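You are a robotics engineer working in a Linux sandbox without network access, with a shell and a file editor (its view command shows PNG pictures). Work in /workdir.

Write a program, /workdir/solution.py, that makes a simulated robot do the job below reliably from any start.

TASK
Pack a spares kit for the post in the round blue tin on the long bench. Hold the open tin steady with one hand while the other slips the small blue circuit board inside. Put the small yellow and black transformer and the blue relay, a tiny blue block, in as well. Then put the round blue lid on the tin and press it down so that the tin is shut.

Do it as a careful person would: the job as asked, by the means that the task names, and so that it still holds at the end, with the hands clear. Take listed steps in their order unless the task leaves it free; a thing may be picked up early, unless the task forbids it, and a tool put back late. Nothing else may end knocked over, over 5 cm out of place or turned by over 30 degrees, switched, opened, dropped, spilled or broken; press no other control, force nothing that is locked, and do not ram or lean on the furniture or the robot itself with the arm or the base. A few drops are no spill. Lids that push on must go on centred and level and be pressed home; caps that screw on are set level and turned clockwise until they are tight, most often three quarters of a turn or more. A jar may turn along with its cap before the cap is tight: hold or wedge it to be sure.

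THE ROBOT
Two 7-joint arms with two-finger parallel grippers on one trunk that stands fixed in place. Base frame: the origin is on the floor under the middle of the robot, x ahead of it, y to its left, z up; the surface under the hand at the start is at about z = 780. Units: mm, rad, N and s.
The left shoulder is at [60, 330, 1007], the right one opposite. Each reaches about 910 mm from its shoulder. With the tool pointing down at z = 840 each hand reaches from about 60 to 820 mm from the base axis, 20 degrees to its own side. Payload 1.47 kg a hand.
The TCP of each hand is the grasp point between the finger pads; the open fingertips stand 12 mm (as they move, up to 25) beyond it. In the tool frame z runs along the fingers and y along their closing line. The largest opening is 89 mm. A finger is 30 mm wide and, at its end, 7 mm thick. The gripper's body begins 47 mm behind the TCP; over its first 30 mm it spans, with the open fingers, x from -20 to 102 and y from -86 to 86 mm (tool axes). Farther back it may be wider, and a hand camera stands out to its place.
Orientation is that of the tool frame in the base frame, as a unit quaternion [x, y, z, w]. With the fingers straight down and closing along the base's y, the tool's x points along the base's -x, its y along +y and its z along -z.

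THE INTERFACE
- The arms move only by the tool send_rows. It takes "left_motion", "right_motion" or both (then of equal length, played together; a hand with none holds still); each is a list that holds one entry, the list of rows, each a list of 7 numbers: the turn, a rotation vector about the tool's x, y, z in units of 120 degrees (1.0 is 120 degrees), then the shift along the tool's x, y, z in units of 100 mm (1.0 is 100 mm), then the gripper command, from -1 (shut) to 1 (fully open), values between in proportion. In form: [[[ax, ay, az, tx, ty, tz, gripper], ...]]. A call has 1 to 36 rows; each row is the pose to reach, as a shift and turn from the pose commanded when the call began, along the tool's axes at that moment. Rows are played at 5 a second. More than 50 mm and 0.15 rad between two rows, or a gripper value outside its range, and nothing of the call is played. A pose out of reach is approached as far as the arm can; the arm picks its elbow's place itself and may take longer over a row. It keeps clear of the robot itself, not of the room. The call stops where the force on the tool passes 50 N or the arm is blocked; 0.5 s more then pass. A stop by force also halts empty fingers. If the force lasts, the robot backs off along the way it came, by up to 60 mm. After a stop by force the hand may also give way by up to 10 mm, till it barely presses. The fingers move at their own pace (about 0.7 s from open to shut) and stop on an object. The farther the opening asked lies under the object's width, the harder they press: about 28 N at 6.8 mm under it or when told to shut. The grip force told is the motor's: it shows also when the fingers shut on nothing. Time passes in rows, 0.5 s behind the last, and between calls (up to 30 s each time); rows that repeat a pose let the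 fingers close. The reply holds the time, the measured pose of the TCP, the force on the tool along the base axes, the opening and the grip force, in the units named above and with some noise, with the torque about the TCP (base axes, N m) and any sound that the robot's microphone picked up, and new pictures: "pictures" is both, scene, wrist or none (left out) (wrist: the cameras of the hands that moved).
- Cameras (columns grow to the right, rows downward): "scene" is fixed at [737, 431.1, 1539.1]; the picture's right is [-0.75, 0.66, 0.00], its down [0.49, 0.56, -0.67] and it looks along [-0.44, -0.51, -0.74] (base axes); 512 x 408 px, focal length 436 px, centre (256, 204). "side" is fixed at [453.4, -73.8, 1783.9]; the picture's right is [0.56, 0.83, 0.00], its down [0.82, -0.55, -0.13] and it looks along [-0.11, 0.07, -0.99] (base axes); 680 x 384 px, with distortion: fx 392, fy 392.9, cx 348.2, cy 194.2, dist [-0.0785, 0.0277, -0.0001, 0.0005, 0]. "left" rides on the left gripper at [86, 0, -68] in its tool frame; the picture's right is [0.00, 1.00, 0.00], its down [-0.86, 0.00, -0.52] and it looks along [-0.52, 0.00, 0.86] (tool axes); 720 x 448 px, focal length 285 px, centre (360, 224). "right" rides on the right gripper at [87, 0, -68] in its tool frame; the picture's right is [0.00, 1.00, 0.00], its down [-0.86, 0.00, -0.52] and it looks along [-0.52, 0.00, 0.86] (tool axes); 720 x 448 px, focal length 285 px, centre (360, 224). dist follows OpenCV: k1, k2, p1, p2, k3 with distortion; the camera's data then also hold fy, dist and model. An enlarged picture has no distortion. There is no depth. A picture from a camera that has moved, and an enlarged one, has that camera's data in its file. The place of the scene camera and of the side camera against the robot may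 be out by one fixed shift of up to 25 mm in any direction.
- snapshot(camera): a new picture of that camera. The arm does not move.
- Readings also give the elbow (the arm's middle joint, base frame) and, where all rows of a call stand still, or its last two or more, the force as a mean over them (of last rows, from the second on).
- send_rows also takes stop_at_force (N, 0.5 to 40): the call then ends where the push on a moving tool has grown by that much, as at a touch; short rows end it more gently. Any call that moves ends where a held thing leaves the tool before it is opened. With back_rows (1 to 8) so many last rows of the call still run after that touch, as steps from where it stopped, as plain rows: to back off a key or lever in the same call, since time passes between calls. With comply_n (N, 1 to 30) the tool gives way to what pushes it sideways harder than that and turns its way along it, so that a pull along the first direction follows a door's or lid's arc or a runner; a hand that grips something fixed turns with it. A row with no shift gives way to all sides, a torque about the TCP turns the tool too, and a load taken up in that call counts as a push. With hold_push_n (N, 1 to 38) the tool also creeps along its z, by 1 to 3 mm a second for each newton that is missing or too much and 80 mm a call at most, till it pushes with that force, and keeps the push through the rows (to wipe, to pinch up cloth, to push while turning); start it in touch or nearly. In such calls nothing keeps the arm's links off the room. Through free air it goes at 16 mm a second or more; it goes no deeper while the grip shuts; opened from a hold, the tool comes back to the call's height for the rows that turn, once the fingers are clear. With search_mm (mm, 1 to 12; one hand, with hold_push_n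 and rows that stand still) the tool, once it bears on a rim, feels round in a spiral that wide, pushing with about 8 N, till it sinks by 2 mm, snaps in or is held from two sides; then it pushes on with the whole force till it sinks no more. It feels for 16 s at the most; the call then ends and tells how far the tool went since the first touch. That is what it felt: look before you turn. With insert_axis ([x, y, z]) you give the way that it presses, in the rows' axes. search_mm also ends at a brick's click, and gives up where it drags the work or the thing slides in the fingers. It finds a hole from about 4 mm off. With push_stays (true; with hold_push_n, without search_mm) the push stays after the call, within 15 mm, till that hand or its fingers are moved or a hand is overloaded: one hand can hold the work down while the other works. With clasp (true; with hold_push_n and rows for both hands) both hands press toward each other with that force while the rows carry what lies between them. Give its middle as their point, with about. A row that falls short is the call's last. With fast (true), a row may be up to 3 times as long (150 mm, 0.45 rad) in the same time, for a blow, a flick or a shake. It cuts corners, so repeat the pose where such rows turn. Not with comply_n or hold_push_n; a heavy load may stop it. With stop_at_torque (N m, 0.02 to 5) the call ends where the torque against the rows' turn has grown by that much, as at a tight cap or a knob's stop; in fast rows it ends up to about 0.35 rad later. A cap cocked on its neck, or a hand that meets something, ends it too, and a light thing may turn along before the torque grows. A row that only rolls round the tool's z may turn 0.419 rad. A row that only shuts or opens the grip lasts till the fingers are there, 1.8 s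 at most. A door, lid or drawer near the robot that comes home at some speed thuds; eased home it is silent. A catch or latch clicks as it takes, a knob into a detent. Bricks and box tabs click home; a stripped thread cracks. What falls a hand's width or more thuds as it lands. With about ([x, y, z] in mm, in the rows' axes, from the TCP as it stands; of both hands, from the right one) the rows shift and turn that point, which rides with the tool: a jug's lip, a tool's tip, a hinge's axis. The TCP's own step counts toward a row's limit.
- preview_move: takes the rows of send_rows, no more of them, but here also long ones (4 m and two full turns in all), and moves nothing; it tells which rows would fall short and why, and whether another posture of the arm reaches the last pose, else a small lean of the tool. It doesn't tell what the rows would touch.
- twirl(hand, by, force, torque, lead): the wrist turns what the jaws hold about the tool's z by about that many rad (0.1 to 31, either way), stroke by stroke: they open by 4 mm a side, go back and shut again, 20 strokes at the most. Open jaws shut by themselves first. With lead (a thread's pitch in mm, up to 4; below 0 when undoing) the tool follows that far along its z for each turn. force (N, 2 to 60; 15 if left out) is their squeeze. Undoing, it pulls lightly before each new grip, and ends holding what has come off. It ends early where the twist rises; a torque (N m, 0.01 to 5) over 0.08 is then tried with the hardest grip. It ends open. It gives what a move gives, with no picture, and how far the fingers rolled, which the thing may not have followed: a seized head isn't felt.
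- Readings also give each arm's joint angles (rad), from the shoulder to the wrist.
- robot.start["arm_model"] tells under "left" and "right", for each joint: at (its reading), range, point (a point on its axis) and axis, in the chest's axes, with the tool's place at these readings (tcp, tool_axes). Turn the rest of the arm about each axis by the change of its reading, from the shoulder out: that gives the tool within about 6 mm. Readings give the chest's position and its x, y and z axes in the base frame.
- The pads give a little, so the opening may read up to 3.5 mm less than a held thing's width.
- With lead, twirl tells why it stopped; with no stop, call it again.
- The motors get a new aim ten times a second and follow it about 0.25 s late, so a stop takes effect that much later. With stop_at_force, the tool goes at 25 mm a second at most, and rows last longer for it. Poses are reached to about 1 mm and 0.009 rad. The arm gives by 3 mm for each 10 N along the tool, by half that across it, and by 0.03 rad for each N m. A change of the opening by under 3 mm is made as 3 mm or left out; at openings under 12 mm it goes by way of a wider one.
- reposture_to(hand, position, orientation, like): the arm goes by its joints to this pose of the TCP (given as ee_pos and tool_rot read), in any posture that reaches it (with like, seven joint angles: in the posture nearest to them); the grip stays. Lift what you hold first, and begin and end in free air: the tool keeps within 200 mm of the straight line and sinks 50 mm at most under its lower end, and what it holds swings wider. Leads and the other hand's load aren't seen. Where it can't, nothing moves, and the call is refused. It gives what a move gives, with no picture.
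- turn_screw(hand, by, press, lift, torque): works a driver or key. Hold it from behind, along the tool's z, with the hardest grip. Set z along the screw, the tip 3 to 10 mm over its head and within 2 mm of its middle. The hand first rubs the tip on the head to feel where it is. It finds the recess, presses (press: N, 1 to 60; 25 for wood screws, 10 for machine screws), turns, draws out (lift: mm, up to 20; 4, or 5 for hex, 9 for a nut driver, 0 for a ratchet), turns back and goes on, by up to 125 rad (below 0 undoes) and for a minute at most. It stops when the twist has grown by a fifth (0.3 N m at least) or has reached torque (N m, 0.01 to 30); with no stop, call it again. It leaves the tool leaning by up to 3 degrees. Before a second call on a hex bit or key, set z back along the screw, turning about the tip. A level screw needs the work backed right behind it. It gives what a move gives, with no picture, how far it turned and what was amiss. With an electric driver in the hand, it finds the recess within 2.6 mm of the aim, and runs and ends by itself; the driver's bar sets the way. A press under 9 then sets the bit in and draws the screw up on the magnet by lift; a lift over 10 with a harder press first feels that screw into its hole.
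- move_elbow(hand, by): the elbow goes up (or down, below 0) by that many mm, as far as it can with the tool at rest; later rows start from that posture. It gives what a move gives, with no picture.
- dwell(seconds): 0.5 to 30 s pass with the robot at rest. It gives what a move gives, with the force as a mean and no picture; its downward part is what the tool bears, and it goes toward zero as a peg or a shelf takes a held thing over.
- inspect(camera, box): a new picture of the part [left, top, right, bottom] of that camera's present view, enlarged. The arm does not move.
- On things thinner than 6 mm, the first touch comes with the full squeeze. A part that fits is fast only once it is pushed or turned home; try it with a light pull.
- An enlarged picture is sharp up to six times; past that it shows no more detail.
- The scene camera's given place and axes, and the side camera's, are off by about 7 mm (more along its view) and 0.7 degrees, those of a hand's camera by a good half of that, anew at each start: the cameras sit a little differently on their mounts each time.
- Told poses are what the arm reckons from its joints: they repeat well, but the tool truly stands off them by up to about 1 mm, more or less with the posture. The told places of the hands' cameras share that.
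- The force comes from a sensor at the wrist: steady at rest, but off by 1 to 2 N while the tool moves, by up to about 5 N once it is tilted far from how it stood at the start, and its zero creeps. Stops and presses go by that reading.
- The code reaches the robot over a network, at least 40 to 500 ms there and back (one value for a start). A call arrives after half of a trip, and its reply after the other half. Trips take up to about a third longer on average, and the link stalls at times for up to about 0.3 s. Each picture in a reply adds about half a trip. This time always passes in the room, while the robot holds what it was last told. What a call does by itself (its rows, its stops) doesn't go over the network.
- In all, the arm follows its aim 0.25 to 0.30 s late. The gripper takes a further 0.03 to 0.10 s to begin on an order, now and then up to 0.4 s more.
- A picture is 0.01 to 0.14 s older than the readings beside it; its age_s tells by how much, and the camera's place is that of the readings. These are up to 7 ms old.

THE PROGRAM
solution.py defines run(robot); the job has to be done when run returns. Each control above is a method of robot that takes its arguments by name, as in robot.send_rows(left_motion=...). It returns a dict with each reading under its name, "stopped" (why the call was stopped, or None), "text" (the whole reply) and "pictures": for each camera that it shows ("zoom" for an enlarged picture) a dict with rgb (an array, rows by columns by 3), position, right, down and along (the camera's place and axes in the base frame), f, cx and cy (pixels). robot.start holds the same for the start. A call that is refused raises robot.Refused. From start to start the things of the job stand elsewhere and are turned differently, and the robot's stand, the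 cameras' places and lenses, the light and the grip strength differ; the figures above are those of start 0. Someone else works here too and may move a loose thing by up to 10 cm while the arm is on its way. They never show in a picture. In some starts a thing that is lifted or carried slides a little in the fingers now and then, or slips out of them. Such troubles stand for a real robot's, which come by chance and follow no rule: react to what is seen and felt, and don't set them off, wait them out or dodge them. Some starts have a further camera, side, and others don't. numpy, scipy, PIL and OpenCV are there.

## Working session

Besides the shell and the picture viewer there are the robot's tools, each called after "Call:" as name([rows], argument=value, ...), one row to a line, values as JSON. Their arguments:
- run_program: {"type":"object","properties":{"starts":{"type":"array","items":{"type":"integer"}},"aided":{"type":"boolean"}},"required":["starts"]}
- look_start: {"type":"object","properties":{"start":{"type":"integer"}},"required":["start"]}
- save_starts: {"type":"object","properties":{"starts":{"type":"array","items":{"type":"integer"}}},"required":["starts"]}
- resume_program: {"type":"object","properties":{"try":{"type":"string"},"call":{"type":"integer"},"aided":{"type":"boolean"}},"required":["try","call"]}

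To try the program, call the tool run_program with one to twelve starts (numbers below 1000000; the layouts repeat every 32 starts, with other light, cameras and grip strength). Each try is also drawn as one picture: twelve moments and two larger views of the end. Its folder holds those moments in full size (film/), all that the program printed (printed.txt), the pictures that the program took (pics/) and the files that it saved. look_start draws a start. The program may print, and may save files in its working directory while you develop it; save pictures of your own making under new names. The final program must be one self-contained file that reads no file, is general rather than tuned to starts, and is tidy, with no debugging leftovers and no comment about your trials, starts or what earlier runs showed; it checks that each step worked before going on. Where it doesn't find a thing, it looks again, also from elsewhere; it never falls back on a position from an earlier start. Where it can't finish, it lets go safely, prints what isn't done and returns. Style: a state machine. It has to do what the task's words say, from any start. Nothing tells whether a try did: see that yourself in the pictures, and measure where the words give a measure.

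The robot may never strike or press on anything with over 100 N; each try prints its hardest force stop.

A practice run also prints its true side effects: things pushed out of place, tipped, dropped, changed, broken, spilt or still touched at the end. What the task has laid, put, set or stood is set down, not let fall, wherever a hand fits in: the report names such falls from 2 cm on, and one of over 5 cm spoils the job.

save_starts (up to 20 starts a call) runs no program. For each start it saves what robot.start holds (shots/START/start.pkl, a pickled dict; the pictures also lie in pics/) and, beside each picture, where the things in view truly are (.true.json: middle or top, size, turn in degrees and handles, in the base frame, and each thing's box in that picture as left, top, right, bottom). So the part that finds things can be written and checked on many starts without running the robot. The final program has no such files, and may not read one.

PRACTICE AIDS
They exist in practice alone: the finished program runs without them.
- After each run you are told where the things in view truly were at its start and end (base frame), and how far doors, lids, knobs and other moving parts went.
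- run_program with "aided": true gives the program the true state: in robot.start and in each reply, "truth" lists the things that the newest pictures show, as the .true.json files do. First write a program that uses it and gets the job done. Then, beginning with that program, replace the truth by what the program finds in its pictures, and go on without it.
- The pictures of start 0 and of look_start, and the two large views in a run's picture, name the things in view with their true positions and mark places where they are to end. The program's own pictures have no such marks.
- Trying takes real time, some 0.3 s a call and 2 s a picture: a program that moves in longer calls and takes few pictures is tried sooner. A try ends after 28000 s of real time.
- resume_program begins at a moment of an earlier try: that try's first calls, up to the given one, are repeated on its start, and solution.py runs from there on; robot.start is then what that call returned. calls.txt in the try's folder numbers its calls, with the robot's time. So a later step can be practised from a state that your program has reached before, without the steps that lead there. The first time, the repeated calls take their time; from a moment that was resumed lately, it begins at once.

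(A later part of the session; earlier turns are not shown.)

```bash
cd /workdir && cat src/a_head.py src/d_plan.py src/e_arm.py
```

```text
"""Pack a spares kit into the round blue tin and shut it.

A state machine drives the job: survey the bench, calibrate both hand cameras on
the tin's rim, then look at, pick and set down each part (the board while the
other hand holds the tin's wall), count the contents, hook the lid on and press
it home.  A step that fails its check raises a Setback, upon which the hands are
freed and the bench is looked at afresh.  Units are mm, rad and N, in the
robot's base frame.
"""
import re
from dataclasses import dataclass, replace
from functools import cache, cached_property
from itertools import product, takewhile

import cv2
import numpy as np
from scipy.ndimage import gaussian_filter1d, map_coordinates
from scipy.optimize import least_squares
from scipy.signal import fftconvolve
from scipy.spatial.transform import Rotation

# ---------------------------------------------------------------- dimensions

BENCH = 780.0
WORK_AREA = np.array([[220.0, -430.0], [800.0, 370.0]])     # the free stretch of bench, up to the wall and equipment
TIN_RADIUS, TIN_INNER, RIM, TIN_FLOOR = 98.0, 93.0, BENCH + 85.0, BENCH + 4.0
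RIM_LINE = 97.5                 # radius of the bright line on top of the wall
WALL_RADIUS = (TIN_RADIUS + TIN_INNER) / 2
LID_RADIUS, LID_EDGE, LID_TOP, KNOB_TOP = 101.0, 13.0, 19.0, 34.0
KNOB_WIDTH = 22.0
LID_SEAT = RIM - 14.5           # height of the skirt's lower edge on the shut tin
PART_SIZE = {"board": (100.0, 60.0, 12.0), "transformer": (42.0, 34.0, 30.0),
             "relay": (28.0, 16.0, 20.0), "pot": (76.0, 76.0, 100.0), "black block": (42.0, 34.0, 30.0)}

SHOULDER = {"left": np.array([60.0, 330.0, 1007.0]), "right": np.array([60.0, -330.0, 1007.0])}
SIDE = {"left": 1.0, "right": -1.0}
OTHER = {"left": "right", "right": "left"}
OPEN, RELEASE = 89.0, 9.0        # the widest opening, and how much the fingers open to let go
UP = np.array([0.0, 0.0, 1.0])


# ------------------------------------------------------------------ geometry

def wrap(angle):
    return (angle + np.pi) % (2 * np.pi) - np.pi


def heading(angle):
    return np.array([np.cos(angle), np.sin(angle)])


def bearing(way):
    return float(np.arctan2(way[1], way[0]))


def at(xy, z):
    return np.array([xy[0], xy[1], z], float)


def turn(rotvec):
    return Rotation.from_rotvec(rotvec).as_matrix()


def tilt_onto(axis):
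    """The least turn that takes the vertical onto this axis."""
    return Rotation.align_vectors([axis], [UP])[0].as_matrix()


def slope(axis):
    return float(np.arccos(np.clip(axis[2], -1.0, 1.0)))


def tool_axes(yaw, pitch=0.0, roll=0.0):
    """Tool frame that points down with its camera side toward `yaw`; pitch lifts the camera."""
    return Rotation.from_euler("ZYX", [yaw, -pitch, roll]).as_matrix() @ np.diag([1.0, -1.0, -1.0])


def tool_angles(axes):
    yaw, pitch, roll = Rotation.from_matrix(axes @ np.diag([1.0, -1.0, -1.0])).as_euler("ZYX")
    return np.array([yaw, -pitch, roll])


def azimuth(side, point):
    """Direction from a shoulder to a point; the wrist's roll is centred on it."""
    return bearing(point[:2] - SHOULDER[side][:2])


def tip_length(gap):
    """How far the fingertips stand beyond the TCP at this opening."""
    return float(np.sqrt(55.0 ** 2 - (gap / 2 - 9.0) ** 2) - 30.0)


def hand_boxes(gap):
    """The hand as boxes (x, y, z ranges) in the tool frame: fingers and links, then the rest."""
    half, tip = gap / 2, tip_length(gap)
    fingers = [((-15, 15), (half, half + 7), (tip - 8, tip)),
               ((-16, 16), (half, half + 13), (tip - 45, tip - 8)),
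               ((-13, 13), (half, half + 32), (tip - 90, tip - 45)),
               ((-5, 5), (half, 58 + gap / 3), (tip - 95, tip - 60))]
    fingers += [(x, (-y[1], -y[0]), z) for x, y, z in fingers]
    body = [((-21, 21), (-46, 46), (-62, -46)), ((-27, 27), (-52, 52), (-90, -62)),
            ((-38, 38), (-54, 54), (-200, -90)), ((-57, -30), (-16, 16), (-126, -78)),
            ((76, 108), (-18, 18), (-102, -63)), ((38, 80), (-8, 8), (-130, -88))]
    return fingers, body


def box_corners(box):
    return np.array([[x, y, z] for x in box[0] for y in box[1] for z in box[2]], float)



# ------------------------------------------------------------------- planning

ROLL_LIMIT = np.radians(160)
LEAST_REACH = 190.0             # how near to the shoulder's upright axis hand and wrist can come
HOLD_HEIGHT, HOLD_OPENING = RIM + 3.0, 30.0
APPROACH, APPROACH_PLAY = 160.0, np.radians(70)
WORK_MIDDLE = np.array([550.0, 0.0])
BESIDE_WALL = TIN_RADIUS + 20.0  # the fingers pass the tin at this distance from its middle
HOVER = RIM + 55.0              # an empty hand clears everything on the bench at this height
OVER_ALL = RIM + 135.0          # and at this one also a lid that leans on the tin


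def reach_margin(side, position, angles):
    """How much farther the arm could stretch at this pose; below zero it is out of reach."""
    down, hand = tool_axes(*angles)[:, 2], position - SHOULDER[side]
    wrist = hand - 247.0 * down
    cramped = min(np.linalg.norm(hand[:2]), np.linalg.norm(wrist[:2])) < LEAST_REACH
    if cramped or abs(wrap(angles[0] - bearing(hand))) > ROLL_LIMIT:
        return -100.0
    height = wrist @ down
    return 642.0 - float(np.hypot(height, np.linalg.norm(wrist - height * down) - 76.0))


def within_reach(side, position, angles):
    """The position moved toward the shoulder or away from it as far as it takes to reach it."""
    position, outward = np.array(position, float), heading(azimuth(side, position))
    position[:2] += outward * max(LEAST_REACH + 5.0 - np.linalg.norm(position[:2] - SHOULDER[side][:2]), 0.0)
    for _ in range(4):
        position[:2] += outward * min(reach_margin(side, position, angles) - 5.0, 0.0)
    return position


def viewpoint(side, position, yaw):
    """The upright pose nearest to this one that the arm can take over the work area, as position and angles."""
    ahead = azimuth(side, position)
    angles = np.array([ahead + np.clip(wrap(yaw - ahead), -0.97 * ROLL_LIMIT, 0.97 * ROLL_LIMIT), 0.0, 0.0])
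    hand = (hand_points(OPEN) @ tool_axes(*angles).T)[:, :2].max(0)
    return within_reach(side, at(np.minimum(position[:2], WORK_AREA[1] - hand), position[2]), angles), angles


def underside(box, spacing=8.0):
    x, y = (np.linspace(low, high, int(np.ceil((high - low) / spacing)) + 1) for low, high in box[:2])
    return np.array([[a, b, box[2][1]] for a in x for b in y])


@cache
def hand_points(gap):
    fingers, body = hand_boxes(gap)
    return np.concatenate([underside(box) for box in fingers] + [underside(box, 16.0) for box in body])


@dataclass
class Obstacle:
    """A rounded rectangle that stands up to `top`; a hollow one fills everything outside it."""
    xy: np.ndarray
    top: float
    radius: float = 0.0
    half: tuple = (0.0, 0.0)
    yaw: float = 0.0
    hollow: bool = False

    def clearance(self, points):
        """The room that these points keep coming straight down; height is surer and counts more."""
        beyond = np.abs((points[..., :2] - self.xy) @ turn([0, 0, self.yaw])[:2, :2]) - self.half
        distance = np.linalg.norm(np.maximum(beyond, 0), axis=-1) + np.minimum(beyond.max(-1), 0) - self.radius
        return np.maximum(-distance if self.hollow else distance, 2.5 * (points[..., 2] - self.top)).min(-1)


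def footprint(part):
    return part.centre + underside([(-half, half) for half in part.size / 2 * [1, 1, -1]]) @ turn([0, 0, part.yaw]).T


def part_obstacle(part):
    if part.name == "pot":
        return Obstacle(part.xy, part.base + part.size[2], part.size[0] / 2 + 4)
    pins = 5.0 if part.name == "relay" else 0.0
    return Obstacle(part.xy, part.base + part.size[2], 0.0, (part.size[0] / 2 + pins, part.size[1] / 2), part.yaw)


def hand_obstacles(position, yaw, gap):
    fingers, body = hand_boxes(gap)
    return [Obstacle((position + tool_axes(yaw) @ np.mean(box, 1))[:2], position[2] - box[2][0], 0.0,
                     tuple(np.ptp(box[:2], axis=1) / 2), yaw) for box in fingers + body]


def clearance(points, obstacles):
    return np.min([obstacle.clearance(points) for obstacle in obstacles] + [np.full(points.shape[:-2], 99.0)], 0)


@dataclass
class Grasp:
    side: str
    position: np.ndarray
    angles: np.ndarray
    opening: float
    width: float
    load: np.ndarray            # points of the held thing's underside, in the tool frame
    score: float = 0.0
    room: float = 0.0           # least clearance of the open hand on its way down
    awkward: bool = False       # too far off centre or too tilted to set the part in the tin

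    @property
    def hang(self):
        """How far the load hangs below the TCP."""
        return float(-(self.load @ tool_axes(*self.angles)[2]).min())

    @property
    def reach_gain(self):
        """How much farther down the fingertips reach once they have closed on the thing."""
        return tip_length(self.width) - tip_length(self.opening)

    def resembles(self, other):
        return (self.side == other.side and np.linalg.norm(self.position - other.position) < 6
                and np.abs(wrap(self.angles - other.angles)).max() < 0.15)

    def points(self, gap):
        return np.concatenate([hand_points(gap), self.load])


def plan_grasp(side, part, obstacles, failed=()):
    """The way of taking a part that leaves the hand most room and hasn't failed; None if it is out of reach."""
    thin = part.name == "board"                                 # its edge is taken right down on the bench
    lifts = [0.0] if thin else [0.4 * part.size[2], 0.2 * part.size[2]]
    overhang = 7.0 if part.name == "transformer" else 0.0       # lets it go nearer to the tin's wall
    bottom, options = footprint(part), []
    for quarter, pitch, slide in product(range(4), np.radians([0, 12, 24]), range(-35, 36, 7)):
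        length, width = part.size[quarter % 2], part.size[1 - quarter % 2]
        if width > OPEN - 15 or abs(slide) > max(0.36 * length, 7):
            continue
        angles = np.array([part.yaw + quarter * np.pi / 2, pitch, 0.0])
        axes = tool_axes(*angles)
        for lift, spare in product(lifts, (20, 14, 9)):
            tips = at(part.xy + slide * heading(angles[0]), part.base + max(lift, 15 * np.sin(pitch) + 2 * (not thin)))
            position = tips - tip_length(width) * axes[:, 2]
            if reach_margin(side, at(position, HOVER), angles) < 0:
                continue
            grasp = Grasp(side, position, angles, width + spare, width, (bottom - position) @ axes,
                          awkward=pitch > 0 or abs(slide) > 10)
            lowest = position - thin * grasp.reach_gain * UP
            hand = lowest + hand_points(grasp.opening) @ axes.T
            grasp.room = float(clearance(hand, obstacles))
            grasp.score = (min(grasp.room, 12.0) / 2 + min(grasp.room, spare / 2) - 0.1 * abs(abs(slide) - overhang)
                           - 10 * pitch - 5 * grasp.awkward - 4 * (width > length) - 0.5 * (lift != lifts[0])
                           - 0.5 * abs(wrap(angles[0] - azimuth(side, position)))
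                           - 0.2 * max((hand[:, :2] - WORK_AREA[1]).max(), 0.0)
                           - 4 * sum(map(grasp.resembles, failed)))
            options.append(grasp)
    return max(options, key=lambda grasp: grasp.score, default=None)


def knob_grasp(side, centre, axis, yaw):
    """The lid's knob, taken along the lid's axis."""
    height = LID_TOP + 3.0 + tip_length(KNOB_WIDTH)
    angles = tool_angles(tilt_onto(axis) @ tool_axes(yaw))
    return Grasp(side, centre + height * axis, angles, 50.0, KNOB_WIDTH, ring((0, 0), LID_RADIUS, height, 24))


def plan_touch(side, board, obstacles):
    """The shut fingertips laid on the middle of the board, turned so as to leave the hand most room."""
    position, options = at(board.xy, board.base + board.size[2] - 3 + tip_length(0.0)), []
    for swing in np.radians(np.arange(-150, 151, 15)):
        angles = np.array([azimuth(side, position) + swing, 0.0, 0.0])
        room = clearance(position + hand_points(0.0) @ tool_axes(*angles).T, obstacles)
        load = (footprint(board) - position) @ tool_axes(*angles)
        options.append(Grasp(side, position, angles, 0.0, 0.0, load, min(room, 8.0) - abs(swing)))
    return max(options, key=lambda touch: touch.score)


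def plan_shift(grasp, obstacles, front, goal=WORK_MIDDLE, sliding=False):
    """Tool position that brings a thing into the open, near the goal and beyond x = `front`."""
    shifts = np.array([at(distance * heading(angle), 0) for distance in range(30, 121 if sliding else 301, 30)
                       for angle in np.radians(np.arange(0, 360, 15))])
    positions = grasp.position + shifts
    points = grasp.position + grasp.points(grasp.opening) @ tool_axes(*grasp.angles).T
    room = clearance(points + shifts[:, None], obstacles)
    for share in (0.2, 0.4, 0.6, 0.8) if sliding else ():
        room += 3 * np.minimum(clearance(points + share * shifts[:, None], obstacles), 0.0)
    upright = [azimuth(grasp.side, grasp.position), 0.0, 0.0]
    reach = np.array([min(reach_margin(grasp.side, at(position, HOVER), angles) for angles in (grasp.angles, upright))
                      for position in positions])
    middles = (positions + tool_axes(*grasp.angles) @ grasp.load.mean(0))[:, :2]
    astray = np.linalg.norm(middles - goal, axis=1) + 20 * np.maximum(front - middles[:, 0], 0.0)
    return positions[np.argmax(np.minimum(room, 35.0) + np.minimum(reach, 25.0) - 0.1 * astray)]


def plan_hold(side, tin, obstacles, keep_from):
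    """Where on the rim a hand pinches the tin's wall: on its own side and away from `keep_from`."""
    between = heading(azimuth(side, tin)) - heading(azimuth(OTHER[side], tin))
    own_side = bearing(-between)
    best = None
    for swing, camera in product(np.radians(np.arange(-60, 61, 6)), (np.pi / 2, -np.pi / 2)):
        position = at(tin + WALL_RADIUS * heading(own_side + swing), HOLD_HEIGHT)
        angles = np.array([own_side + swing + camera, 0.0, 0.0])
        points = position + hand_points(HOLD_OPENING) @ tool_axes(*angles).T
        apart = np.linalg.norm(points[:, :2] - keep_from, axis=1).min()
        score = min(clearance(points, obstacles), 15.0) + 0.1 * min(apart, 190.0) - 6 * abs(swing)
        if reach_margin(side, at(position, HOVER), angles) > 0 and (best is None or score > best.score):
            best = Grasp(side, position, angles, HOLD_OPENING, 5.0, np.zeros((1, 3)), score)
    return best


def plan_setting(grasp, tin, obstacles):
    """Tool pose for setting a held part on the tin's floor, off the middle so as to leave room."""
    obstacles = obstacles + [Obstacle(tin, RIM, TIN_INNER, hollow=True)]
    points = grasp.points(grasp.width + RELEASE)
    shifts = np.array([[x, y, 0.0] for x in range(-56, 57, 4) for y in (-8, -4, 0, 4, 8)])
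    middle = at(tin, TIN_FLOOR + grasp.hang)
    best = (-np.inf, None, None)
    for swing in np.radians(np.arange(-150, 151, 10)):
        angles = np.array([azimuth(grasp.side, tin) + swing, 0.0, 0.0])
        axes = tool_axes(*angles)
        positions = middle + shifts @ axes.T
        room = clearance(positions[:, None] + points @ axes.T, obstacles)
        outward = np.linalg.norm(shifts[:, :2] + grasp.load[:, :2].mean(0), axis=1)
        scores = np.minimum(room, 8.0) + 0.05 * np.minimum(room, 20.0) + 0.05 * outward - 0.2 * abs(swing)
        for index in np.argsort(-scores)[:8]:
            if scores[index] > best[0] and reach_margin(grasp.side, positions[index] + 150 * UP, angles) > 0:
                best = (scores[index], positions[index], angles)
    return best[1:]


def plan_approach(side, start, above, yaw, holder):
    """A pose in the open, from which a hand comes straight in over the rim, well clear of the holding hand."""
    away = bearing(above[:2] - holder[:2])
    way = away + np.clip(wrap(bearing(start - above) - away), -APPROACH_PLAY, APPROACH_PLAY)
    return viewpoint(side, above + at(APPROACH * heading(way), 0), yaw)


def plan_sweep(side, tin, way, obstacles):
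    """Poses that lead the shut fingertips past the tin's outside in direction `way`, toward the freer side."""
    middle = at(tin + BESIDE_WALL * heading(way), BENCH + 36 + tip_length(0.0))
    angles = np.array([way + np.pi * (abs(wrap(way - azimuth(side, middle))) > np.pi / 2), 0.0, 0.0])
    angles[0] = azimuth(side, middle) + wrap(angles[0] - azimuth(side, middle))
    hand = hand_points(0.0) @ tool_axes(*angles).T

    def free(position):
        return clearance(position + hand, obstacles) > 5 and reach_margin(side, at(position, HOVER), angles) > 0

    def landing_room(along):
        landing = middle + 130 * along
        return min(clearance(ring(landing, 50, BENCH, 24), obstacles), 20.0) + 0.2 * landing[0]

    along = max((at(heading(way + sense * np.pi / 2), 0) for sense in (1, -1)), key=landing_room)
    steps = np.arange(5, 90, 10)[:, None] * along
    behind, beyond = list(takewhile(free, middle - steps)), list(takewhile(free, middle + steps))
    return [np.append(position, angles) for position in behind[::-1] + beyond]


# --------------------------------------------------------------------- motion

PARK = {"left": np.array([270.0, 330.0, 1100.0]), "right": np.array([260.0, -480.0, 1100.0])}
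ELBOW_PLAY = 50.0


class Setback(Exception):
    """A step didn't work; the message says how, and the cost how much patience that uses up."""

    def __init__(self, message, cost=1.0):
        super().__init__(message)
        self.cost = cost


class Link:
    """Passes calls on to the robot and listens to the sounds in its replies."""

    def __init__(self, robot):
        self.robot = robot
        self.snapped = False            # whether the lid was last heard to snap on rather than pop off

    def call(self, control, **arguments):
        try:
            reply = getattr(self.robot, control)(**arguments)
        except self.robot.Refused as refusal:
            raise Setback(f"{control} was refused: {refusal}") from refusal
        for sound in re.findall(r"snap|pop", str(reply.get("heard", ""))):
            self.snapped = sound == "snap"
        return reply


class Arm:
    """One arm with its hand and camera.  A pose is a position followed by the angles of `tool_axes`."""

    def __init__(self, link, side):
        self.link, self.side = link, side
        self.mount = np.zeros(6)
        self.held = None                # the grasp with which it carries something
        self._read(link.robot.start)
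        self.aim = np.append(self.position, self.angles)    # the commanded pose, from which rows count
        self.opening = self.gap

    def _read(self, reply):
        self.position = np.array(reply[f"{self.side}_ee_pos"], float)
        self.axes = Rotation.from_quat(reply[f"{self.side}_tool_rot"]).as_matrix()
        self.force = np.array(reply[f"{self.side}_force"], float)
        self.gap = float(reply[f"{self.side}_finger_gap"])
        self.angles = tool_angles(self.axes)
        self.joints = list(reply[f"{self.side}_joint angles"])
        wrist = azimuth(self.side, self.position) + SIDE[self.side] * self.joints[6]
        self.angles[0] = wrist + wrap(self.angles[0] - wrist)
        self.elbow = np.array(reply[f"{self.side}_elbow"], float) - SHOULDER[self.side]
        return reply

    def look(self):
        picture = self.link.call("snapshot", camera=self.side)["pictures"][self.side]
        return View(picture, self.mount, self.position, self.axes, self.gap)

    def rest(self):
        """Stand still for a moment; returns the upward force on the tool."""
        self._read(self.link.call("dwell", seconds=0.5))
        return self.force[2]

    def play(self, poses, touch=None, loaded=False, push=None):
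        """Run through poses, bearing down with a force of `push`.  Returns whether a force of `touch` ended that early.

        The commanded pose is not told, so it is reckoned along, and drawn toward
        the measured one unless the arm is `loaded` and gives.
        """
        for first in range(0, len(poses), 20):
            batch, frame = poses[first:first + 20], tool_axes(*self.aim[3:])
            rows = [[*Rotation.from_matrix(frame.T @ tool_axes(*pose[3:])).as_rotvec() / np.radians(120),
                     *(pose[:3] - self.aim[:3]) @ frame / 100, np.clip(2 * self.opening / OPEN - 1, -1, 1)]
                    for pose in batch]
            request = {f"{self.side}_motion": [np.array(rows).tolist()], "stop_at_force": touch, "hold_push_n": push}
            reply = self.link.call("send_rows", **{key: value for key, value in request.items() if value})
            stopped = self._read(reply)["stopped"]
            miss = np.append(self.position - batch[-1][:3], wrap(self.angles - batch[-1][3:]))
            kept = 0.0 if stopped or push else 1.0 if loaded else 0.7 * (np.linalg.norm(miss[:3]) < 2.5)
            self.aim = np.append(self.position, self.angles) - kept * miss
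            if self.held and self.gap < self.held.width / 2:
                raise Setback("it slipped out of the fingers")
            if stopped and "left the tool" in stopped:
                return self.move(poses[-1][:3], poses[-1][3:], 10.0, touch)
            if stopped and touch:
                return True
            if stopped:
                raise Setback(f"the {self.side} arm was stopped: {stopped}")
            if not (loaded or push) and (np.linalg.norm(miss[:3]) > 12 or np.abs(miss[3:]).max() > 0.1):
                self.bend_elbow()
                raise Setback(f"the {self.side} arm fell short")
        return False

    def move(self, position, angles=None, pace=40.0, touch=None):
        """Go in a straight line, `pace` mm a row.  Returns whether a touch ended the move."""
        goal = np.append(position, self.aim[3:] if angles is None else angles)
        if angles is not None:
            ahead = azimuth(self.side, position)
            goal[3] = ahead + wrap(goal[3] - ahead)
        way = goal - self.aim
        count = int(max(np.linalg.norm(way[:3]) / pace, np.abs(way[3:]).sum() / 0.13)) + 1
        return self.play(np.linspace(self.aim, goal, count + 1)[1:], touch)

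    def bend_elbow(self):
        """Draw up and in an arm that has been stretched straight; rows alone don't bend it again."""
        if abs(self.joints[3]) < 0.3:
            position = within_reach(self.side, at(self.position, max(self.position[2], self.safe_height)), self.angles)
            position[:2] -= 15 * heading(azimuth(self.side, position))
            self._settle("reposture_to", position=position.tolist(), like=self.joints,
                         orientation=Rotation.from_matrix(self.axes).as_quat().tolist())

    def _settle(self, control, **arguments):
        """Call a control that chooses its own way, and count on from where the hand then stands."""
        self._read(self.link.call(control, hand=self.side, **arguments))
        self.aim = np.append(self.position, self.angles)

    def nudge(self, up):
        """Move the commanded pose up or down while the hand may be bearing on something."""
        self.play(np.linspace(self.aim, self.aim + [0, 0, up, 0, 0, 0], int(abs(up) / 2) + 2)[1:], loaded=True)

    def rise(self, height):
        if self.aim[2] < height - 3:
            self.move(at(self.aim, height), pace=20.0)

    def travel(self, position, angles, opening=None):
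        """Go to a pose above the things on the bench, first rising clear of them."""
        self.rise(self.safe_height)
        if opening is not None:
            self.opening = opening
        self.move(position, angles, 30.0 if self.held else 40.0)
        self.raise_elbow()
        if np.linalg.norm(position - self.position) > 2.5:
            self.move(position, angles)

    def raise_elbow(self):
        """Bring back up an elbow that has sagged outward, before the forearm can reach anything beside the arm."""
        outward = heading(azimuth(self.side, self.position) + SIDE[self.side] * np.pi / 2)
        if self.elbow[:2] @ outward > ELBOW_PLAY:
            self._settle("move_elbow", by=300)

    @property
    def safe_height(self):
        return HOVER + (self.held.hang - 15.0 if self.held else 0.0)

    def lower(self, position, angles, touch=4.0):
        """Come straight down, ready to stop at a touch.  Returns whether there was one."""
        return self.move(position, angles, 5.0, touch)

    def feel_down(self, expected, angles, touch=3.0):
        """Come down gently on what should be met at the expected position; returns how much higher it was."""
        if not self.lower(expected + 8 * UP, angles):
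            self.move(expected - 7 * UP, angles, 1.2, touch)
        return self.position[2] - expected[2]

    def set_fingers(self, opening):
        self.opening = opening
        self.play([self.aim] * 3, loaded=True)

    def let_go(self):
        self.held = None
        self.set_fingers(min(self.gap + RELEASE, OPEN))

    def park(self):
        if np.linalg.norm(PARK[self.side] - self.position) > 10:
            self.rise(HOVER)
            if reach_margin(self.side, at(self.aim, OVER_ALL), self.aim[3:]) > 0:
                self.rise(OVER_ALL)
            self.travel(PARK[self.side], [0.0, 0.0, 0.0], OPEN)
```

```bash
cd /workdir && sed -n 1,330p src/f_job.py
```

```text
# -------------------------------------------------------------- state machine

PACKING_ORDER = ("board", "transformer", "relay")
GOOD_MATCH = {"board": 0.41, "transformer": 0.53, "relay": 0.56, "pot": 0.55, "black block": 0.6}
# Places to look from (x, y to the arm's own side, z) and the camera's side in degrees.
OUTLOOKS = [((420, 150, 1120), 180), ((580, 100, 1080), 0), ((450, 230, 1100), -90), ((600, 160, 1020), 90),
            ((330, 60, 1080), 0), ((560, 0, 1000), -100)]
LOOK_HEIGHT = RIM + 105.0       # from here a camera sees the tin's whole rim and floor
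TIN_AND_LID_APART = 170.0       # a blue disc nearer than this to the tin's middle is the tin's own wall
HOOK_TILT, HOOK_LEAD, HOOK_DEPTH, HOOK_PULL = np.radians(6), 7.0, 6.0, 5.0
DRAG_PRESS, FIRM_PRESS, HARDEST_PRESS = 5.0, 15.0, 45.0
PATIENCE, STEP_COST = 40.0, 0.1  # every step uses up a little patience, a setback more


class Job:
    """Each state is a method that does one step, checks it and returns the next state."""

    def __init__(self, robot):
        self.link = Link(robot)
        self.arms = {side: Arm(self.link, side) for side in SIDE}
        self.worker = None              # the arm at work
        self.calibrated = set()
        self.tin = self.lid = None      # their middles
        self.lid_home = None            # where the lid lay on the bench
        self.loose = {}                 # parts on the bench and the pot, by name
        self.packed = {}                # parts in the tin, placed relative to its middle
        self.tumbled = set()            # parts that may lie on another side
        self.doubted = []               # sightings that a closer look did not bear out
        self.failed = []                # grasps that didn't work
        self.task = None                # name of what is being moved
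        self.grasp = self.hold = None
        self.fall = None                # where the part in work left the fingers
        self.dragged = False            # whether the board was slid since the last try at a grasp
        self.pressed = self.shut = False
        self.patience = PATIENCE

    def run(self):
        state = self.start
        while state and self.patience > -PATIENCE / 2:
            if self.patience < 0:
                state = self.finish
            try:
                self.patience -= STEP_COST
                state = state()
            except Exception as trouble:        # whatever went wrong, the hands have to be freed safely
                self.patience -= trouble.cost if isinstance(trouble, Setback) else PATIENCE / 3
                print(f"{state.__name__} ({self.task}): {trouble}")
                state = self.recover
        self.report()

    def report(self):
        undone = [f"the {name} is not in the tin" for name in PACKING_ORDER if name not in self.packed]
        undone += [] if self.shut else ["the tin is not shut"]
        print("Not done: " + "; ".join(undone) + "." if undone else "The kit is packed and the tin is shut.")

    # ---- what is known about the bench

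    @property
    def due(self):
        return next((name for name in PACKING_ORDER if name not in self.packed), "lid")

    def rests(self, name):
        return (UPRIGHT,) + (TOPPLED[name] if name in self.tumbled else ())

    def bench_pixels(self, view):
        known = view.clear.copy()
        if self.tin is not None:
            paint(known, view.project(drum(self.tin, TIN_RADIUS + 3, BENCH, RIM + 2)), 0.0)
        if self.lid is not None:
            paint(known, view.project(drum(self.lid, LID_RADIUS + 3, BENCH, BENCH + 16)), 0.0)
        return known

    def convincing(self, part):
        doubt = any(old.name == part.name and np.linalg.norm(old.xy - part.xy) < 30 for old in self.doubted)
        return part.match > GOOD_MATCH[part.name] + 0.15 * doubt

    def observe(self, view):
        """Bring up to date whatever a view shows; returns the names of what was seen."""
        seen = set()
        tin, lid = None if self.hold else find_tin(view), find_lid(view)
        if tin:
            self.tin = tin.xy
            seen.add("tin")
        if lid is not None and (self.tin is None or np.linalg.norm(lid - self.tin) > TIN_AND_LID_APART):
            self.lid = self.lid_home = lid
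            seen.add("lid")
        known = self.bench_pixels(view)
        for name in ("pot",) + tuple(name for name in PACKING_ORDER if name not in self.packed):
            old, new = self.loose.get(name), find_part(view, name, known, BENCH, self.rests(name))
            if new and self.convincing(new):
                gone = old and np.all(view.sample(known, view.project(old.corners())) > 0.5)
                if not old or gone or new.match > old.match or np.linalg.norm(new.xy - old.xy) < 25:
                    self.loose[name] = new
                    seen.add(name)
                paint(known, view.project(new.corners(1.0)), 0.0)
            elif old and name == "pot":
                paint(known, view.project(old.corners(3.0)), 0.0)
        return seen

    def spot(self, arm, name, poses):
        """Look from these poses until a thing has been seen.  Returns whether it was."""
        for pose in poses:
            self.make_room(arm)
            arm.travel(*pose, OPEN)
            if name in self.observe(arm.look()):
                return True
        return False

    def search(self, name):
        """Look all over the bench with both hands until a thing has been seen.  Returns whether it was."""
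        for (place, yaw), side in product(OUTLOOKS, SIDE):
            pose = viewpoint(side, np.multiply(place, [1, SIDE[side], 1]), np.radians(yaw) * SIDE[side])
            if self.spot(self.arms[side], name, [pose]):
                return True
            self.tumbled |= {name} & set(PACKING_ORDER)
        return False

    def locate(self, name):
        if not self.search(name):
            raise Setback(f"could not find the {name}", cost=PATIENCE / 3)

    def along_wall(self, arm, xy):
        """Viewpoints from which the tin does not hide what lies beside it at this place."""
        way = bearing(xy - self.tin)
        place = self.tin + max(np.linalg.norm(xy - self.tin), BESIDE_WALL) * heading(way)
        return [viewpoint(arm.side, at(place, HOVER + 30), way + sense * np.pi / 2) for sense in (1, -1)]

    def obstacles(self, without=None):
        things = [part_obstacle(part) for name, part in self.loose.items() if name != without]
        if without != "tin" and self.tin is not None:
            things.append(Obstacle(self.tin, RIM, TIN_RADIUS))
        if without != "lid" and self.lid is not None:
            things += [Obstacle(self.lid, BENCH + LID_TOP, LID_RADIUS),
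                       Obstacle(self.lid, BENCH + KNOB_TOP, KNOB_WIDTH / 2)]
        return things

    def holder_obstacles(self):
        return hand_obstacles(self.hold.position, self.hold.angles[0], self.hold.width) if self.hold else []

    def make_room(self, arm):
        """Park the other hand, unless it is holding the tin."""
        if not self.hold:
            self.arms[OTHER[arm.side]].park()

    def call_arm(self, *places):
        """Put to work the arm that best reaches all these places."""
        def least_reach(side):
            return min(reach_margin(side, at(xy, HOVER + 30), [azimuth(side, xy), 0, 0]) for xy in places)

        self.worker = self.arms[max(SIDE, key=least_reach)]
        self.make_room(self.worker)
        self.worker.opening = OPEN
        return self.worker

    def look_at_tin(self, arm, swing=0.0, height=LOOK_HEIGHT):
        """Look into the tin from above, following it if it has been moved.  Returns the view and the rim."""
        for attempt in range(3):
            yaw = azimuth(arm.side, self.tin) + (swing if attempt < 2 else swing / 2 + 1.0)
            arm.travel(*viewpoint(arm.side, at(self.tin, height + 40 * (attempt == 2)), yaw))
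            view = arm.look()
            rim = find_tin(view)
            if rim:
                moved, self.tin = np.linalg.norm(rim.xy - self.tin), rim.xy
                if moved < 30 or attempt == 2:
                    return view, rim
        self.tin = None
        raise Setback("the tin is not where it was")

    @staticmethod
    def look_down(arm, xy, swing):
        """A view of a place from high up, with the camera well to one side of it."""
        yaw = azimuth(arm.side, xy) + swing
        arm.travel(*viewpoint(arm.side, at(xy + 30 * heading(yaw), OVER_ALL + 70), yaw))
        return arm.look()

    def contents(self, view, names, carried=None):
        """Which of these parts the view shows inside the tin."""
        known = np.zeros_like(view.clear)
        paint(known, view.project(ring(self.tin, TIN_INNER, RIM)), 1.0)
        known *= view.clear
        if carried is not None:
            paint(known, view.project(carried), 0.0)
        found = {}
        for name in names:
            fits = [find_part(view, name, known, TIN_FLOOR, (UPRIGHT,) + TOPPLED[name])]
            if name == "transformer":
                fits.append(find_part(view, "black block", known, TIN_FLOOR))
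            for part in filter(None, fits):
                if part.match > 0.8 * GOOD_MATCH[part.name] and np.linalg.norm(part.xy - self.tin) < TIN_INNER:
                    found[name] = replace(part, xy=part.xy - self.tin)
                    paint(known, view.project(part.corners()), 0.0)
                    break
        return found

    def count(self, arm):
        """Look into the tin from up to three sides for the packed parts and the one in work; returns what showed."""
        names, found = [*self.packed, self.task], {}
        arm.opening = OPEN
        for swing in (0.0, 2.1, -2.1):
            if len(found) < len(names):
                found.update(self.contents(self.look_at_tin(arm, swing)[0], names))
        return found

    # ---- getting ready

    def start(self):
        for arm in self.arms.values():
            self.observe(arm.look())
        return self.choose

    def choose(self):
        """Go on with the first thing that isn't done."""
        if self.tin is None:
            self.locate("tin")
        if len(self.calibrated) < 2:
            return self.calibrate
        self.task = self.due
        if self.task == "lid":
            return self.pick_lid
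        return self.plan_part if self.task in self.loose else self.seek_part

    def calibrate(self):
        """Find how a camera sits on its mount from views of the rim, and test that on one more."""
        arm = self.arms[next(side for side in SIDE if side not in self.calibrated)]
        self.task = f"{arm.side} camera"
        self.make_room(arm)
        arm.opening = OPEN
        sense = np.sign(wrap(arm.angles[0] - azimuth(arm.side, arm.position))) or 1.0
        views, rims = zip(*[self.look_at_tin(arm, sense * np.radians(swing), RIM + height)
                            for swing, height in ((110, 135), (0, 135), (-110, 135), (-55, 65))])
        mount, middle, scatter = solve_mount(views, rims)
        if scatter > 0.7:
            raise Setback("the views of the tin disagree")
        arm.mount = mount
        if np.linalg.norm(self.look_at_tin(arm)[1].xy - middle) > 2.5:
            raise Setback("the tin moved while it was measured")
        self.calibrated.add(arm.side)
        arm.travel(*viewpoint(arm.side, [540, 120 * SIDE[arm.side], 1080], 0.0))
        self.observe(arm.look())
        return self.choose

    # ---- the parts

    def seek_part(self):
        """Search for the part that is due, first where it fell.  A board that leans on the tin can't be told."""
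        if self.fall is not None:
            arm = self.call_arm(self.fall)
            if self.spot(arm, self.task, self.along_wall(arm, self.fall)):
                return self.plan_part
            if self.task == "board" and np.linalg.norm(self.fall - self.tin) < TIN_RADIUS + 70:
                return self.plan_part if self.search("board") else self.sweep_wall
        self.locate(self.task)
        return self.plan_part

    def sweep_wall(self):
        """Brush the shut fingertips past the tin where the board fell, so that it lies down flat."""
        arm = self.call_arm(self.fall, self.tin)
        self.observe(self.look_at_tin(arm)[0])
        poses = plan_sweep(arm.side, self.tin, bearing(self.fall - self.tin), self.obstacles("tin"))
        self.fall = None
        if poses:
            arm.travel(at(poses[0], HOVER), poses[0][3:], 0.0)
            if not arm.lower(*np.split(poses[0], 2)):
                arm.play(poses[1:], 6.0)
            arm.rise(HOVER)
        return self.seek_part

    def best_grasp(self, name):
        """Which hand takes a part and how.  The board goes straight in only past a hand that holds the tin."""
        part, options = self.loose[name], []
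        for side in SIDE:
            merit = 0.3 * min(reach_margin(side, at(self.tin, HOVER + 20), [azimuth(side, self.tin), 0, 0]), 0.0)
            alone = plan_grasp(side, part, self.obstacles(name), self.failed)
            if not alone:
                continue
            merit += 0.003 * reach_margin(side, alone.position, alone.angles)
            options.append((merit + alone.score, replace(alone, awkward=alone.awkward or name == "board")))
            hold = name == "board" and plan_hold(OTHER[side], self.tin, self.obstacles("tin"), part.xy)
            if hold:
                holder = hand_obstacles(hold.position, hold.angles[0], hold.width)
                grasp = plan_grasp(side, part, self.obstacles(name) + holder, self.failed)
                line = np.linspace(SHOULDER[side][:2], part.xy, 40)
                merit += 0.05 * min(np.linalg.norm(line - hold.position[:2], axis=1).min(), 220.0)
                options += [] if grasp.awkward or grasp.room < 2.0 else [(merit + grasp.score, grasp)]
        return max(options, key=lambda option: option[0])[1] if options else None

    def plan_part(self):
        """Choose the grasp.  Where the fingers have no room, a neighbour is moved or the board slid out first."""
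        self.grasp = self.best_grasp(self.task)
        if not self.grasp:
            del self.loose[self.task]
            raise Setback("it is out of reach")
        if self.grasp.room < 2.0:
            for name in set(self.loose) & set(PACKING_ORDER) - {self.task}:
                near = part_obstacle(self.loose[name]).clearance(self.loose[self.task].corners()) < 40
                grasp = near and self.best_grasp(name)
                if grasp and grasp.room > self.grasp.room + 1.0:
                    self.task, self.grasp = name, grasp
                    break
        self.worker = self.arms[self.grasp.side]
        if self.task != "board":
            return self.pick_part
        misses = sum(np.linalg.norm(grasp.position - self.grasp.position) < 50 for grasp in self.failed)
        if (self.grasp.room < 0 or misses >= 3) and not self.dragged:
            return self.drag_board
        return self.pick_part if self.grasp.awkward else self.hold_tin

    def drag_board(self):
        """Lay the shut fingertips on the board where it is hemmed in, and slide it into the open."""
        arm, board = self.worker, self.sight(self.worker, "board")
        touch = plan_touch(arm.side, board, self.obstacles("board"))
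        goal = plan_shift(touch, self.obstacles("board"), self.tin[0], sliding=True)
        self.dragged = True
        arm.travel(at(touch.position, HOVER), touch.angles, 0.0)
        if arm.feel_down(touch.position, touch.angles) > 20:
            raise Setback("the fingers met something above it")
        way = np.linspace(arm.aim, np.append(at(goal, arm.aim[2]), touch.angles), 17)
        arm.play([arm.aim] * 3 + list(way), push=DRAG_PRESS)
        arm.rise(HOVER)
        self.grasp = replace(touch, position=goal)
        self.loose["board"] = replace(board, xy=goal[:2])
        if np.linalg.norm(self.sight(arm, "board").xy - board.xy) < 10:
            raise Setback("it did not slide")
        return self.choose

    def hold_tin(self):
        """Pinch the tin's wall with the free hand, and see where that has drawn the tin."""
        arm = self.arms[OTHER[self.grasp.side]]
```

```bash
cd /workdir && sed -n 330,640p src/f_job.py
```

```text
        arm = self.arms[OTHER[self.grasp.side]]
        self.make_room(arm)
        self.observe(self.look_at_tin(arm)[0])
        hold = plan_hold(arm.side, self.tin, self.obstacles("tin"), self.loose["board"].xy)
        if not hold:
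            raise Setback("the tin is out of reach")
        arm.travel(at(hold.position, HOVER), hold.angles, hold.opening)
        if arm.lower(hold.position, hold.angles):
            raise Setback("a finger met something above the rim")
        arm.set_fingers(0.0)
        self.hold = hold
        self.check_hold()
        return self.pick_part

    def check_hold(self):
        holder = self.arms[self.hold.side]
        holder.rest()
        if not 1.0 < holder.gap < 9.0:
            raise Setback("the tin's wall is not between the fingers")
        middle = find_held_tin(holder.look(), self.tin)
        if middle is None:
            raise Setback("the tin is not held where it should be")
        self.tin = middle

    def pick_part(self):
        """Look from above the part, come down round it, look again, and close if it still lies there."""
        arm, name = self.worker, self.task
        for _ in range(5):
            before, part = self.loose[name], self.sight(arm, name)
            grasp = plan_grasp(arm.side, part, self.obstacles(name) + self.holder_obstacles(), self.failed)
            if not grasp:
                raise Setback("it is out of this hand's reach")
            self.grasp = grasp
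            if np.linalg.norm(part.xy - before.xy) > 20:
                continue
            self.dragged = False
            blocked = self.reach_round(arm, grasp, name == "board")
            if self.still_lies(arm.look(), part):
                self.close_on(arm, grasp, blocked)
                del self.loose[name]
                self.fall = None
                ready = name == self.due and not grasp.awkward and (self.hold or name != "board")
                return self.place_part if ready else self.shift_part
        raise Setback("it keeps showing somewhere else")

    def sight(self, arm, name):
        """See a part from close by: from above its grasp, else along the tin's wall, else from its flanks."""
        part = self.loose[name]
        if not self.spot(arm, name, [(at(self.grasp.position, HOVER), self.grasp.angles)]):
            self.release_tin()
            flanks = [viewpoint(arm.side, at(part.xy + 70 * heading(flank), HOVER), flank)
                      for flank in (part.yaw + np.pi / 2, part.yaw - np.pi / 2)]
            if not self.spot(arm, name, self.along_wall(arm, part.xy) + flanks):
                self.doubted.append(self.loose.pop(name))
                raise Setback("it is not where it was seen")
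        return self.loose[name]

    def still_lies(self, view, part):
        """Whether a view bears out a part's place, or at least shows it nowhere else."""
        again = fit_part(view, self.bench_pixels(view), part)
        if again.match < GOOD_MATCH[part.name] or np.linalg.norm(again.xy - part.xy) > 6:
            self.observe(view)
        return np.linalg.norm(self.loose[part.name].xy - part.xy) < 6

    @staticmethod
    def reach_round(arm, grasp, thin=False):
        """Come down to a grasp; for a thin edge, feel for the bench.  Returns whether something was in the way."""
        arm.travel(at(grasp.position, HOVER), grasp.angles, grasp.opening)
        if not thin:
            return arm.lower(grasp.position, grasp.angles) and arm.position[2] > grasp.position[2] + 3
        higher = arm.feel_down(grasp.position - grasp.reach_gain * UP, grasp.angles)
        arm.nudge(grasp.reach_gain - 0.5)
        return higher > 4

    def close_on(self, arm, grasp, blocked):
        if not blocked:
            arm.set_fingers(max(grasp.width - 11, 0.0))
        widths = [width for width in PART_SIZE.get(self.task, [grasp.width]) if width - 6 < arm.gap < width + 7]
        if blocked or not widths or arm.gap < arm.opening + 2:
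            arm.set_fingers(grasp.opening)
            raise Setback("a finger met something on the way down" if blocked else "the fingers did not close on it")
        grasp.width = min(widths, key=lambda width: abs(width - arm.gap - 1))
        arm.held, arm.opening = grasp, 0.0

    def shift_part(self):
        """Set the part down in the open, where it is easy to take."""
        arm = self.worker
        self.grasp.position = plan_shift(self.grasp, self.obstacles() + self.holder_obstacles(), self.tin[0])
        self.put_back(arm)
        self.observe(arm.look())
        self.release_tin()
        return self.choose

    def place_part(self):
        arm, grasp = self.worker, self.grasp
        arm.rise(arm.safe_height)
        if self.hold:
            self.check_hold()
        else:
            view, _ = self.look_at_tin(arm)
            carried = arm.position + np.concatenate([grasp.load * 1.2, grasp.load * [1.3, 1.3, -0.3]]) @ arm.axes.T
            self.packed.update(self.contents(view, list(self.packed), carried))
        inside = [part_obstacle(replace(part, xy=part.xy + self.tin)) for part in self.packed.values()]
        position, angles = plan_setting(grasp, self.tin, inside + self.holder_obstacles())
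        if position is None:
            raise Setback("the tin is out of this hand's reach")
        above = at(position, arm.safe_height)
        if self.hold:
            approach = plan_approach(arm.side, arm.position, above, angles[0], self.hold.position)
            arm.travel(*approach)
        arm.travel(above, angles)
        if arm.feel_down(position, angles) > 18:
            raise Setback("it met something above the tin's floor")
        arm.let_go()
        arm.rise(HOVER + 10)
        if self.hold:
            arm.travel(*approach)
            self.release_tin()
        return self.check_part

    def release_tin(self):
        if self.hold:
            holder, self.hold = self.arms[self.hold.side], None
            holder.set_fingers(HOLD_OPENING)
            holder.park()

    def check_part(self):
        """Count what is in the tin.  An earlier part that doesn't show is covered, unless it turns up on the bench."""
        self.fall, found = None, self.count(self.worker)
        self.packed.update(found)
        if self.task not in found:
            raise Setback("it does not show in the tin")
        for name in [name for name in self.packed if name not in found]:
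            part = self.packed.pop(name)
            if not self.search(name):
                self.packed[name] = part
        return self.choose

    # ---- the lid

    def pick_lid(self):
        if self.lid is None:
            self.locate("lid")
        arm = self.call_arm(self.lid, self.tin)
        self.look_at_tin(arm)
        yaw = azimuth(arm.side, self.tin)
        for _ in range(3):
            arm.travel(*viewpoint(arm.side, at(self.lid, HOVER + 20), yaw))
            before, found = self.lid, find_lid(arm.look())
            if found is None:
                raise Setback("it is not where it was seen")
            self.lid = self.lid_home = found
            if np.linalg.norm(found - before) < 25:
                break
        self.grasp = knob_grasp(arm.side, at(self.lid, BENCH), UP, yaw)
        self.close_on(arm, self.grasp, self.reach_round(arm, self.grasp))
        return self.fit_lid

    @staticmethod
    def lid_in_hand(arm):
        """The middle of the held lid's lower edge and its axis, in the tool frame."""
        middle = arm.held.load.mean(0)
        centre, axis, support = trace_lid([arm.look()], arm.position + arm.axes @ middle)
        return ((centre - arm.position) @ arm.axes, axis @ arm.axes) if support > 0.15 else (middle, -UP)

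    def fit_lid(self):
        """Hook the tilted lid's low edge over the wall, draw it against the wall, level it and lower it."""
        arm, angles = self.worker, self.grasp.angles
        self.pressed = False
        arm.travel(at(self.tin, arm.safe_height), angles)
        middle, axis = self.lid_in_hand(arm)
        level = tilt_onto(tool_axes(*angles) @ axis).T @ tool_axes(*angles)
        low_side = at(heading(angles[0] - np.pi / 2), 0)

        def pose(lead, height, tilt):
            tilted = turn(np.cross(UP, low_side) * tilt)
            low_point = at(self.tin, RIM + height) + (lead + LID_RADIUS) * low_side
            return np.append(low_point - tilted @ (LID_RADIUS * low_side + level @ middle), tool_angles(tilted @ level))

        def sweep(start, end, count):
            return [pose(*values) for values in np.linspace(start, end, count + 1)[1:]]

        poised, dipped = (HOOK_LEAD, 14.0, HOOK_TILT), (HOOK_LEAD, -HOOK_DEPTH, HOOK_TILT)
        hooked, levelled = (-HOOK_PULL, -HOOK_DEPTH, HOOK_TILT), (-HOOK_PULL, -HOOK_DEPTH, 0.0)
        eased = (1.5 - HOOK_PULL, -HOOK_DEPTH - 2, 0.0)
        seated = pose(eased[0], LID_SEAT - RIM, 0.0)
        touched = (arm.lower(*np.split(pose(*poised), 2)) or arm.play(sweep(poised, dipped, 8), 4.0)
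                   or arm.play(sweep(dipped, hooked, 6), 10.0)
                   or arm.play(sweep(hooked, levelled, 7) + [pose(*eased)], 10.0)
                   or arm.move(seated[:3] - 6 * UP, seated[3:], 1.0, 4.0))
        if not self.link.snapped and (not touched or arm.position[2] > seated[2] + 8):
            raise Setback("it did not go over the rim")
        self.lid = (arm.position + arm.axes @ middle)[:2]
        arm.held = None
        arm.set_fingers(45.0)
        return self.press_lid

    def press_lid(self):
        """Press on the knob with shut fingertips, harder and harder until the lid snaps home."""
        arm, angles = self.worker, [azimuth(self.worker.side, self.lid), 0.0, 0.0]
        knob = at(self.lid, LID_SEAT + KNOB_TOP + tip_length(0.0))
        arm.travel(knob + 16 * UP, angles)
        arm.set_fingers(0.0)
        unloaded = arm.rest()
        self.pressed = True
        if abs(arm.feel_down(knob, angles)) > 5:
            raise Setback("the knob is not at the height of a seated lid")
        touch = arm.aim[2]
        for _ in range(12):
            missing = (FIRM_PRESS if self.link.snapped else HARDEST_PRESS) - (arm.rest() - unloaded)
            if missing < 1.5:
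                break
            arm.nudge(-0.3 * min(missing, 12.0))
        arm.nudge(touch + 5 - arm.aim[2])
        if not self.link.snapped:
            raise Setback("it did not snap home")
        return self.check_lid

    def check_lid(self):
        """See from two sides how the lid lies, and go on from there."""
        for _ in range(3):
            arm = self.call_arm(self.lid)
            views = [self.look_down(arm, self.lid, swing) for swing in (1.2, -1.2)]
            centre, axis, support = find_tilted_lid(views)
            if support < 0.3:
                self.locate("lid")
                continue
            moved, self.lid = np.linalg.norm(centre[:2] - self.lid), centre[:2]
            if moved < 50:
                break
        else:
            raise Setback("it does not show clearly")
        level = slope(axis) < np.radians(3)
        if self.link.snapped or level and abs(centre[2] - LID_SEAT) < 5 and not self.pressed:
            self.shut = self.pressed and self.link.snapped
            return self.finish if self.shut else self.press_lid
        if level and abs(centre[2] - BENCH) < 7:
            return self.choose
        self.grasp = knob_grasp(arm.side, centre, axis, azimuth(arm.side, centre))
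        return self.shift_lid

    def shift_lid(self):
        """Take a lid that lies askew off the tin and lay it on the bench again."""
        arm, grasp = self.worker, self.grasp
        start = grasp.position - 50 * tool_axes(*grasp.angles)[:, 2]
        arm.travel(at(start, OVER_ALL + 40), grasp.angles, grasp.opening)
        self.close_on(arm, grasp, arm.lower(start, grasp.angles) or arm.lower(grasp.position, grasp.angles))
        height = arm.safe_height
        arm.held = knob_grasp(arm.side, at(self.lid_home, BENCH), UP, azimuth(arm.side, self.lid_home))
        arm.held.position = plan_shift(arm.held, self.obstacles("lid"), min(self.tin[0], self.lid_home[0]),
                                       self.lid_home)
        arm.rise(height)
        arm.move(at(arm.aim, height), arm.held.angles)
        self.put_back(arm)
        self.lid = arm.position[:2]
        return self.check_lid

    # ---- setbacks and the end

    @staticmethod
    def put_back(arm):
        """Set down on the bench what a hand carries, at the place of its grasp."""
        grasp = arm.held
        arm.travel(at(grasp.position, arm.safe_height), grasp.angles)
        arm.feel_down(grasp.position, grasp.angles)
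        arm.let_go()
        arm.rise(max(HOVER, arm.aim[2] + 30))

    def free_hands(self):
        try:
            for arm in self.arms.values():
                if self.hold and arm.side == self.hold.side:
                    continue
                if arm.held:
                    if arm.gap > arm.held.width / 2:
                        self.put_back(arm)
                    else:
                        self.fall = (arm.position + arm.axes @ arm.held.load.mean(0))[:2]
                    arm.held = None
                    if self.task == "lid":
                        self.lid = arm.position[:2]
                arm.park()
        finally:
            self.release_tin()

    def recover(self):
        """Let go of everything and see afresh where things are."""
        if self.task in self.loose and self.grasp:
            self.failed.append(self.grasp)
        self.free_hands()
        if self.task == "lid" and self.lid is not None:
            return self.check_lid
        self.locate("tin")
        if self.task in PACKING_ORDER and self.task not in self.packed:
            self.tumbled.add(self.task)
            if self.task not in self.loose and self.task in self.count(self.call_arm(self.tin)):
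                return self.check_part
        return self.choose

    def finish(self):
        self.free_hands()
        return None


def run(robot):
    Job(robot).run()
```

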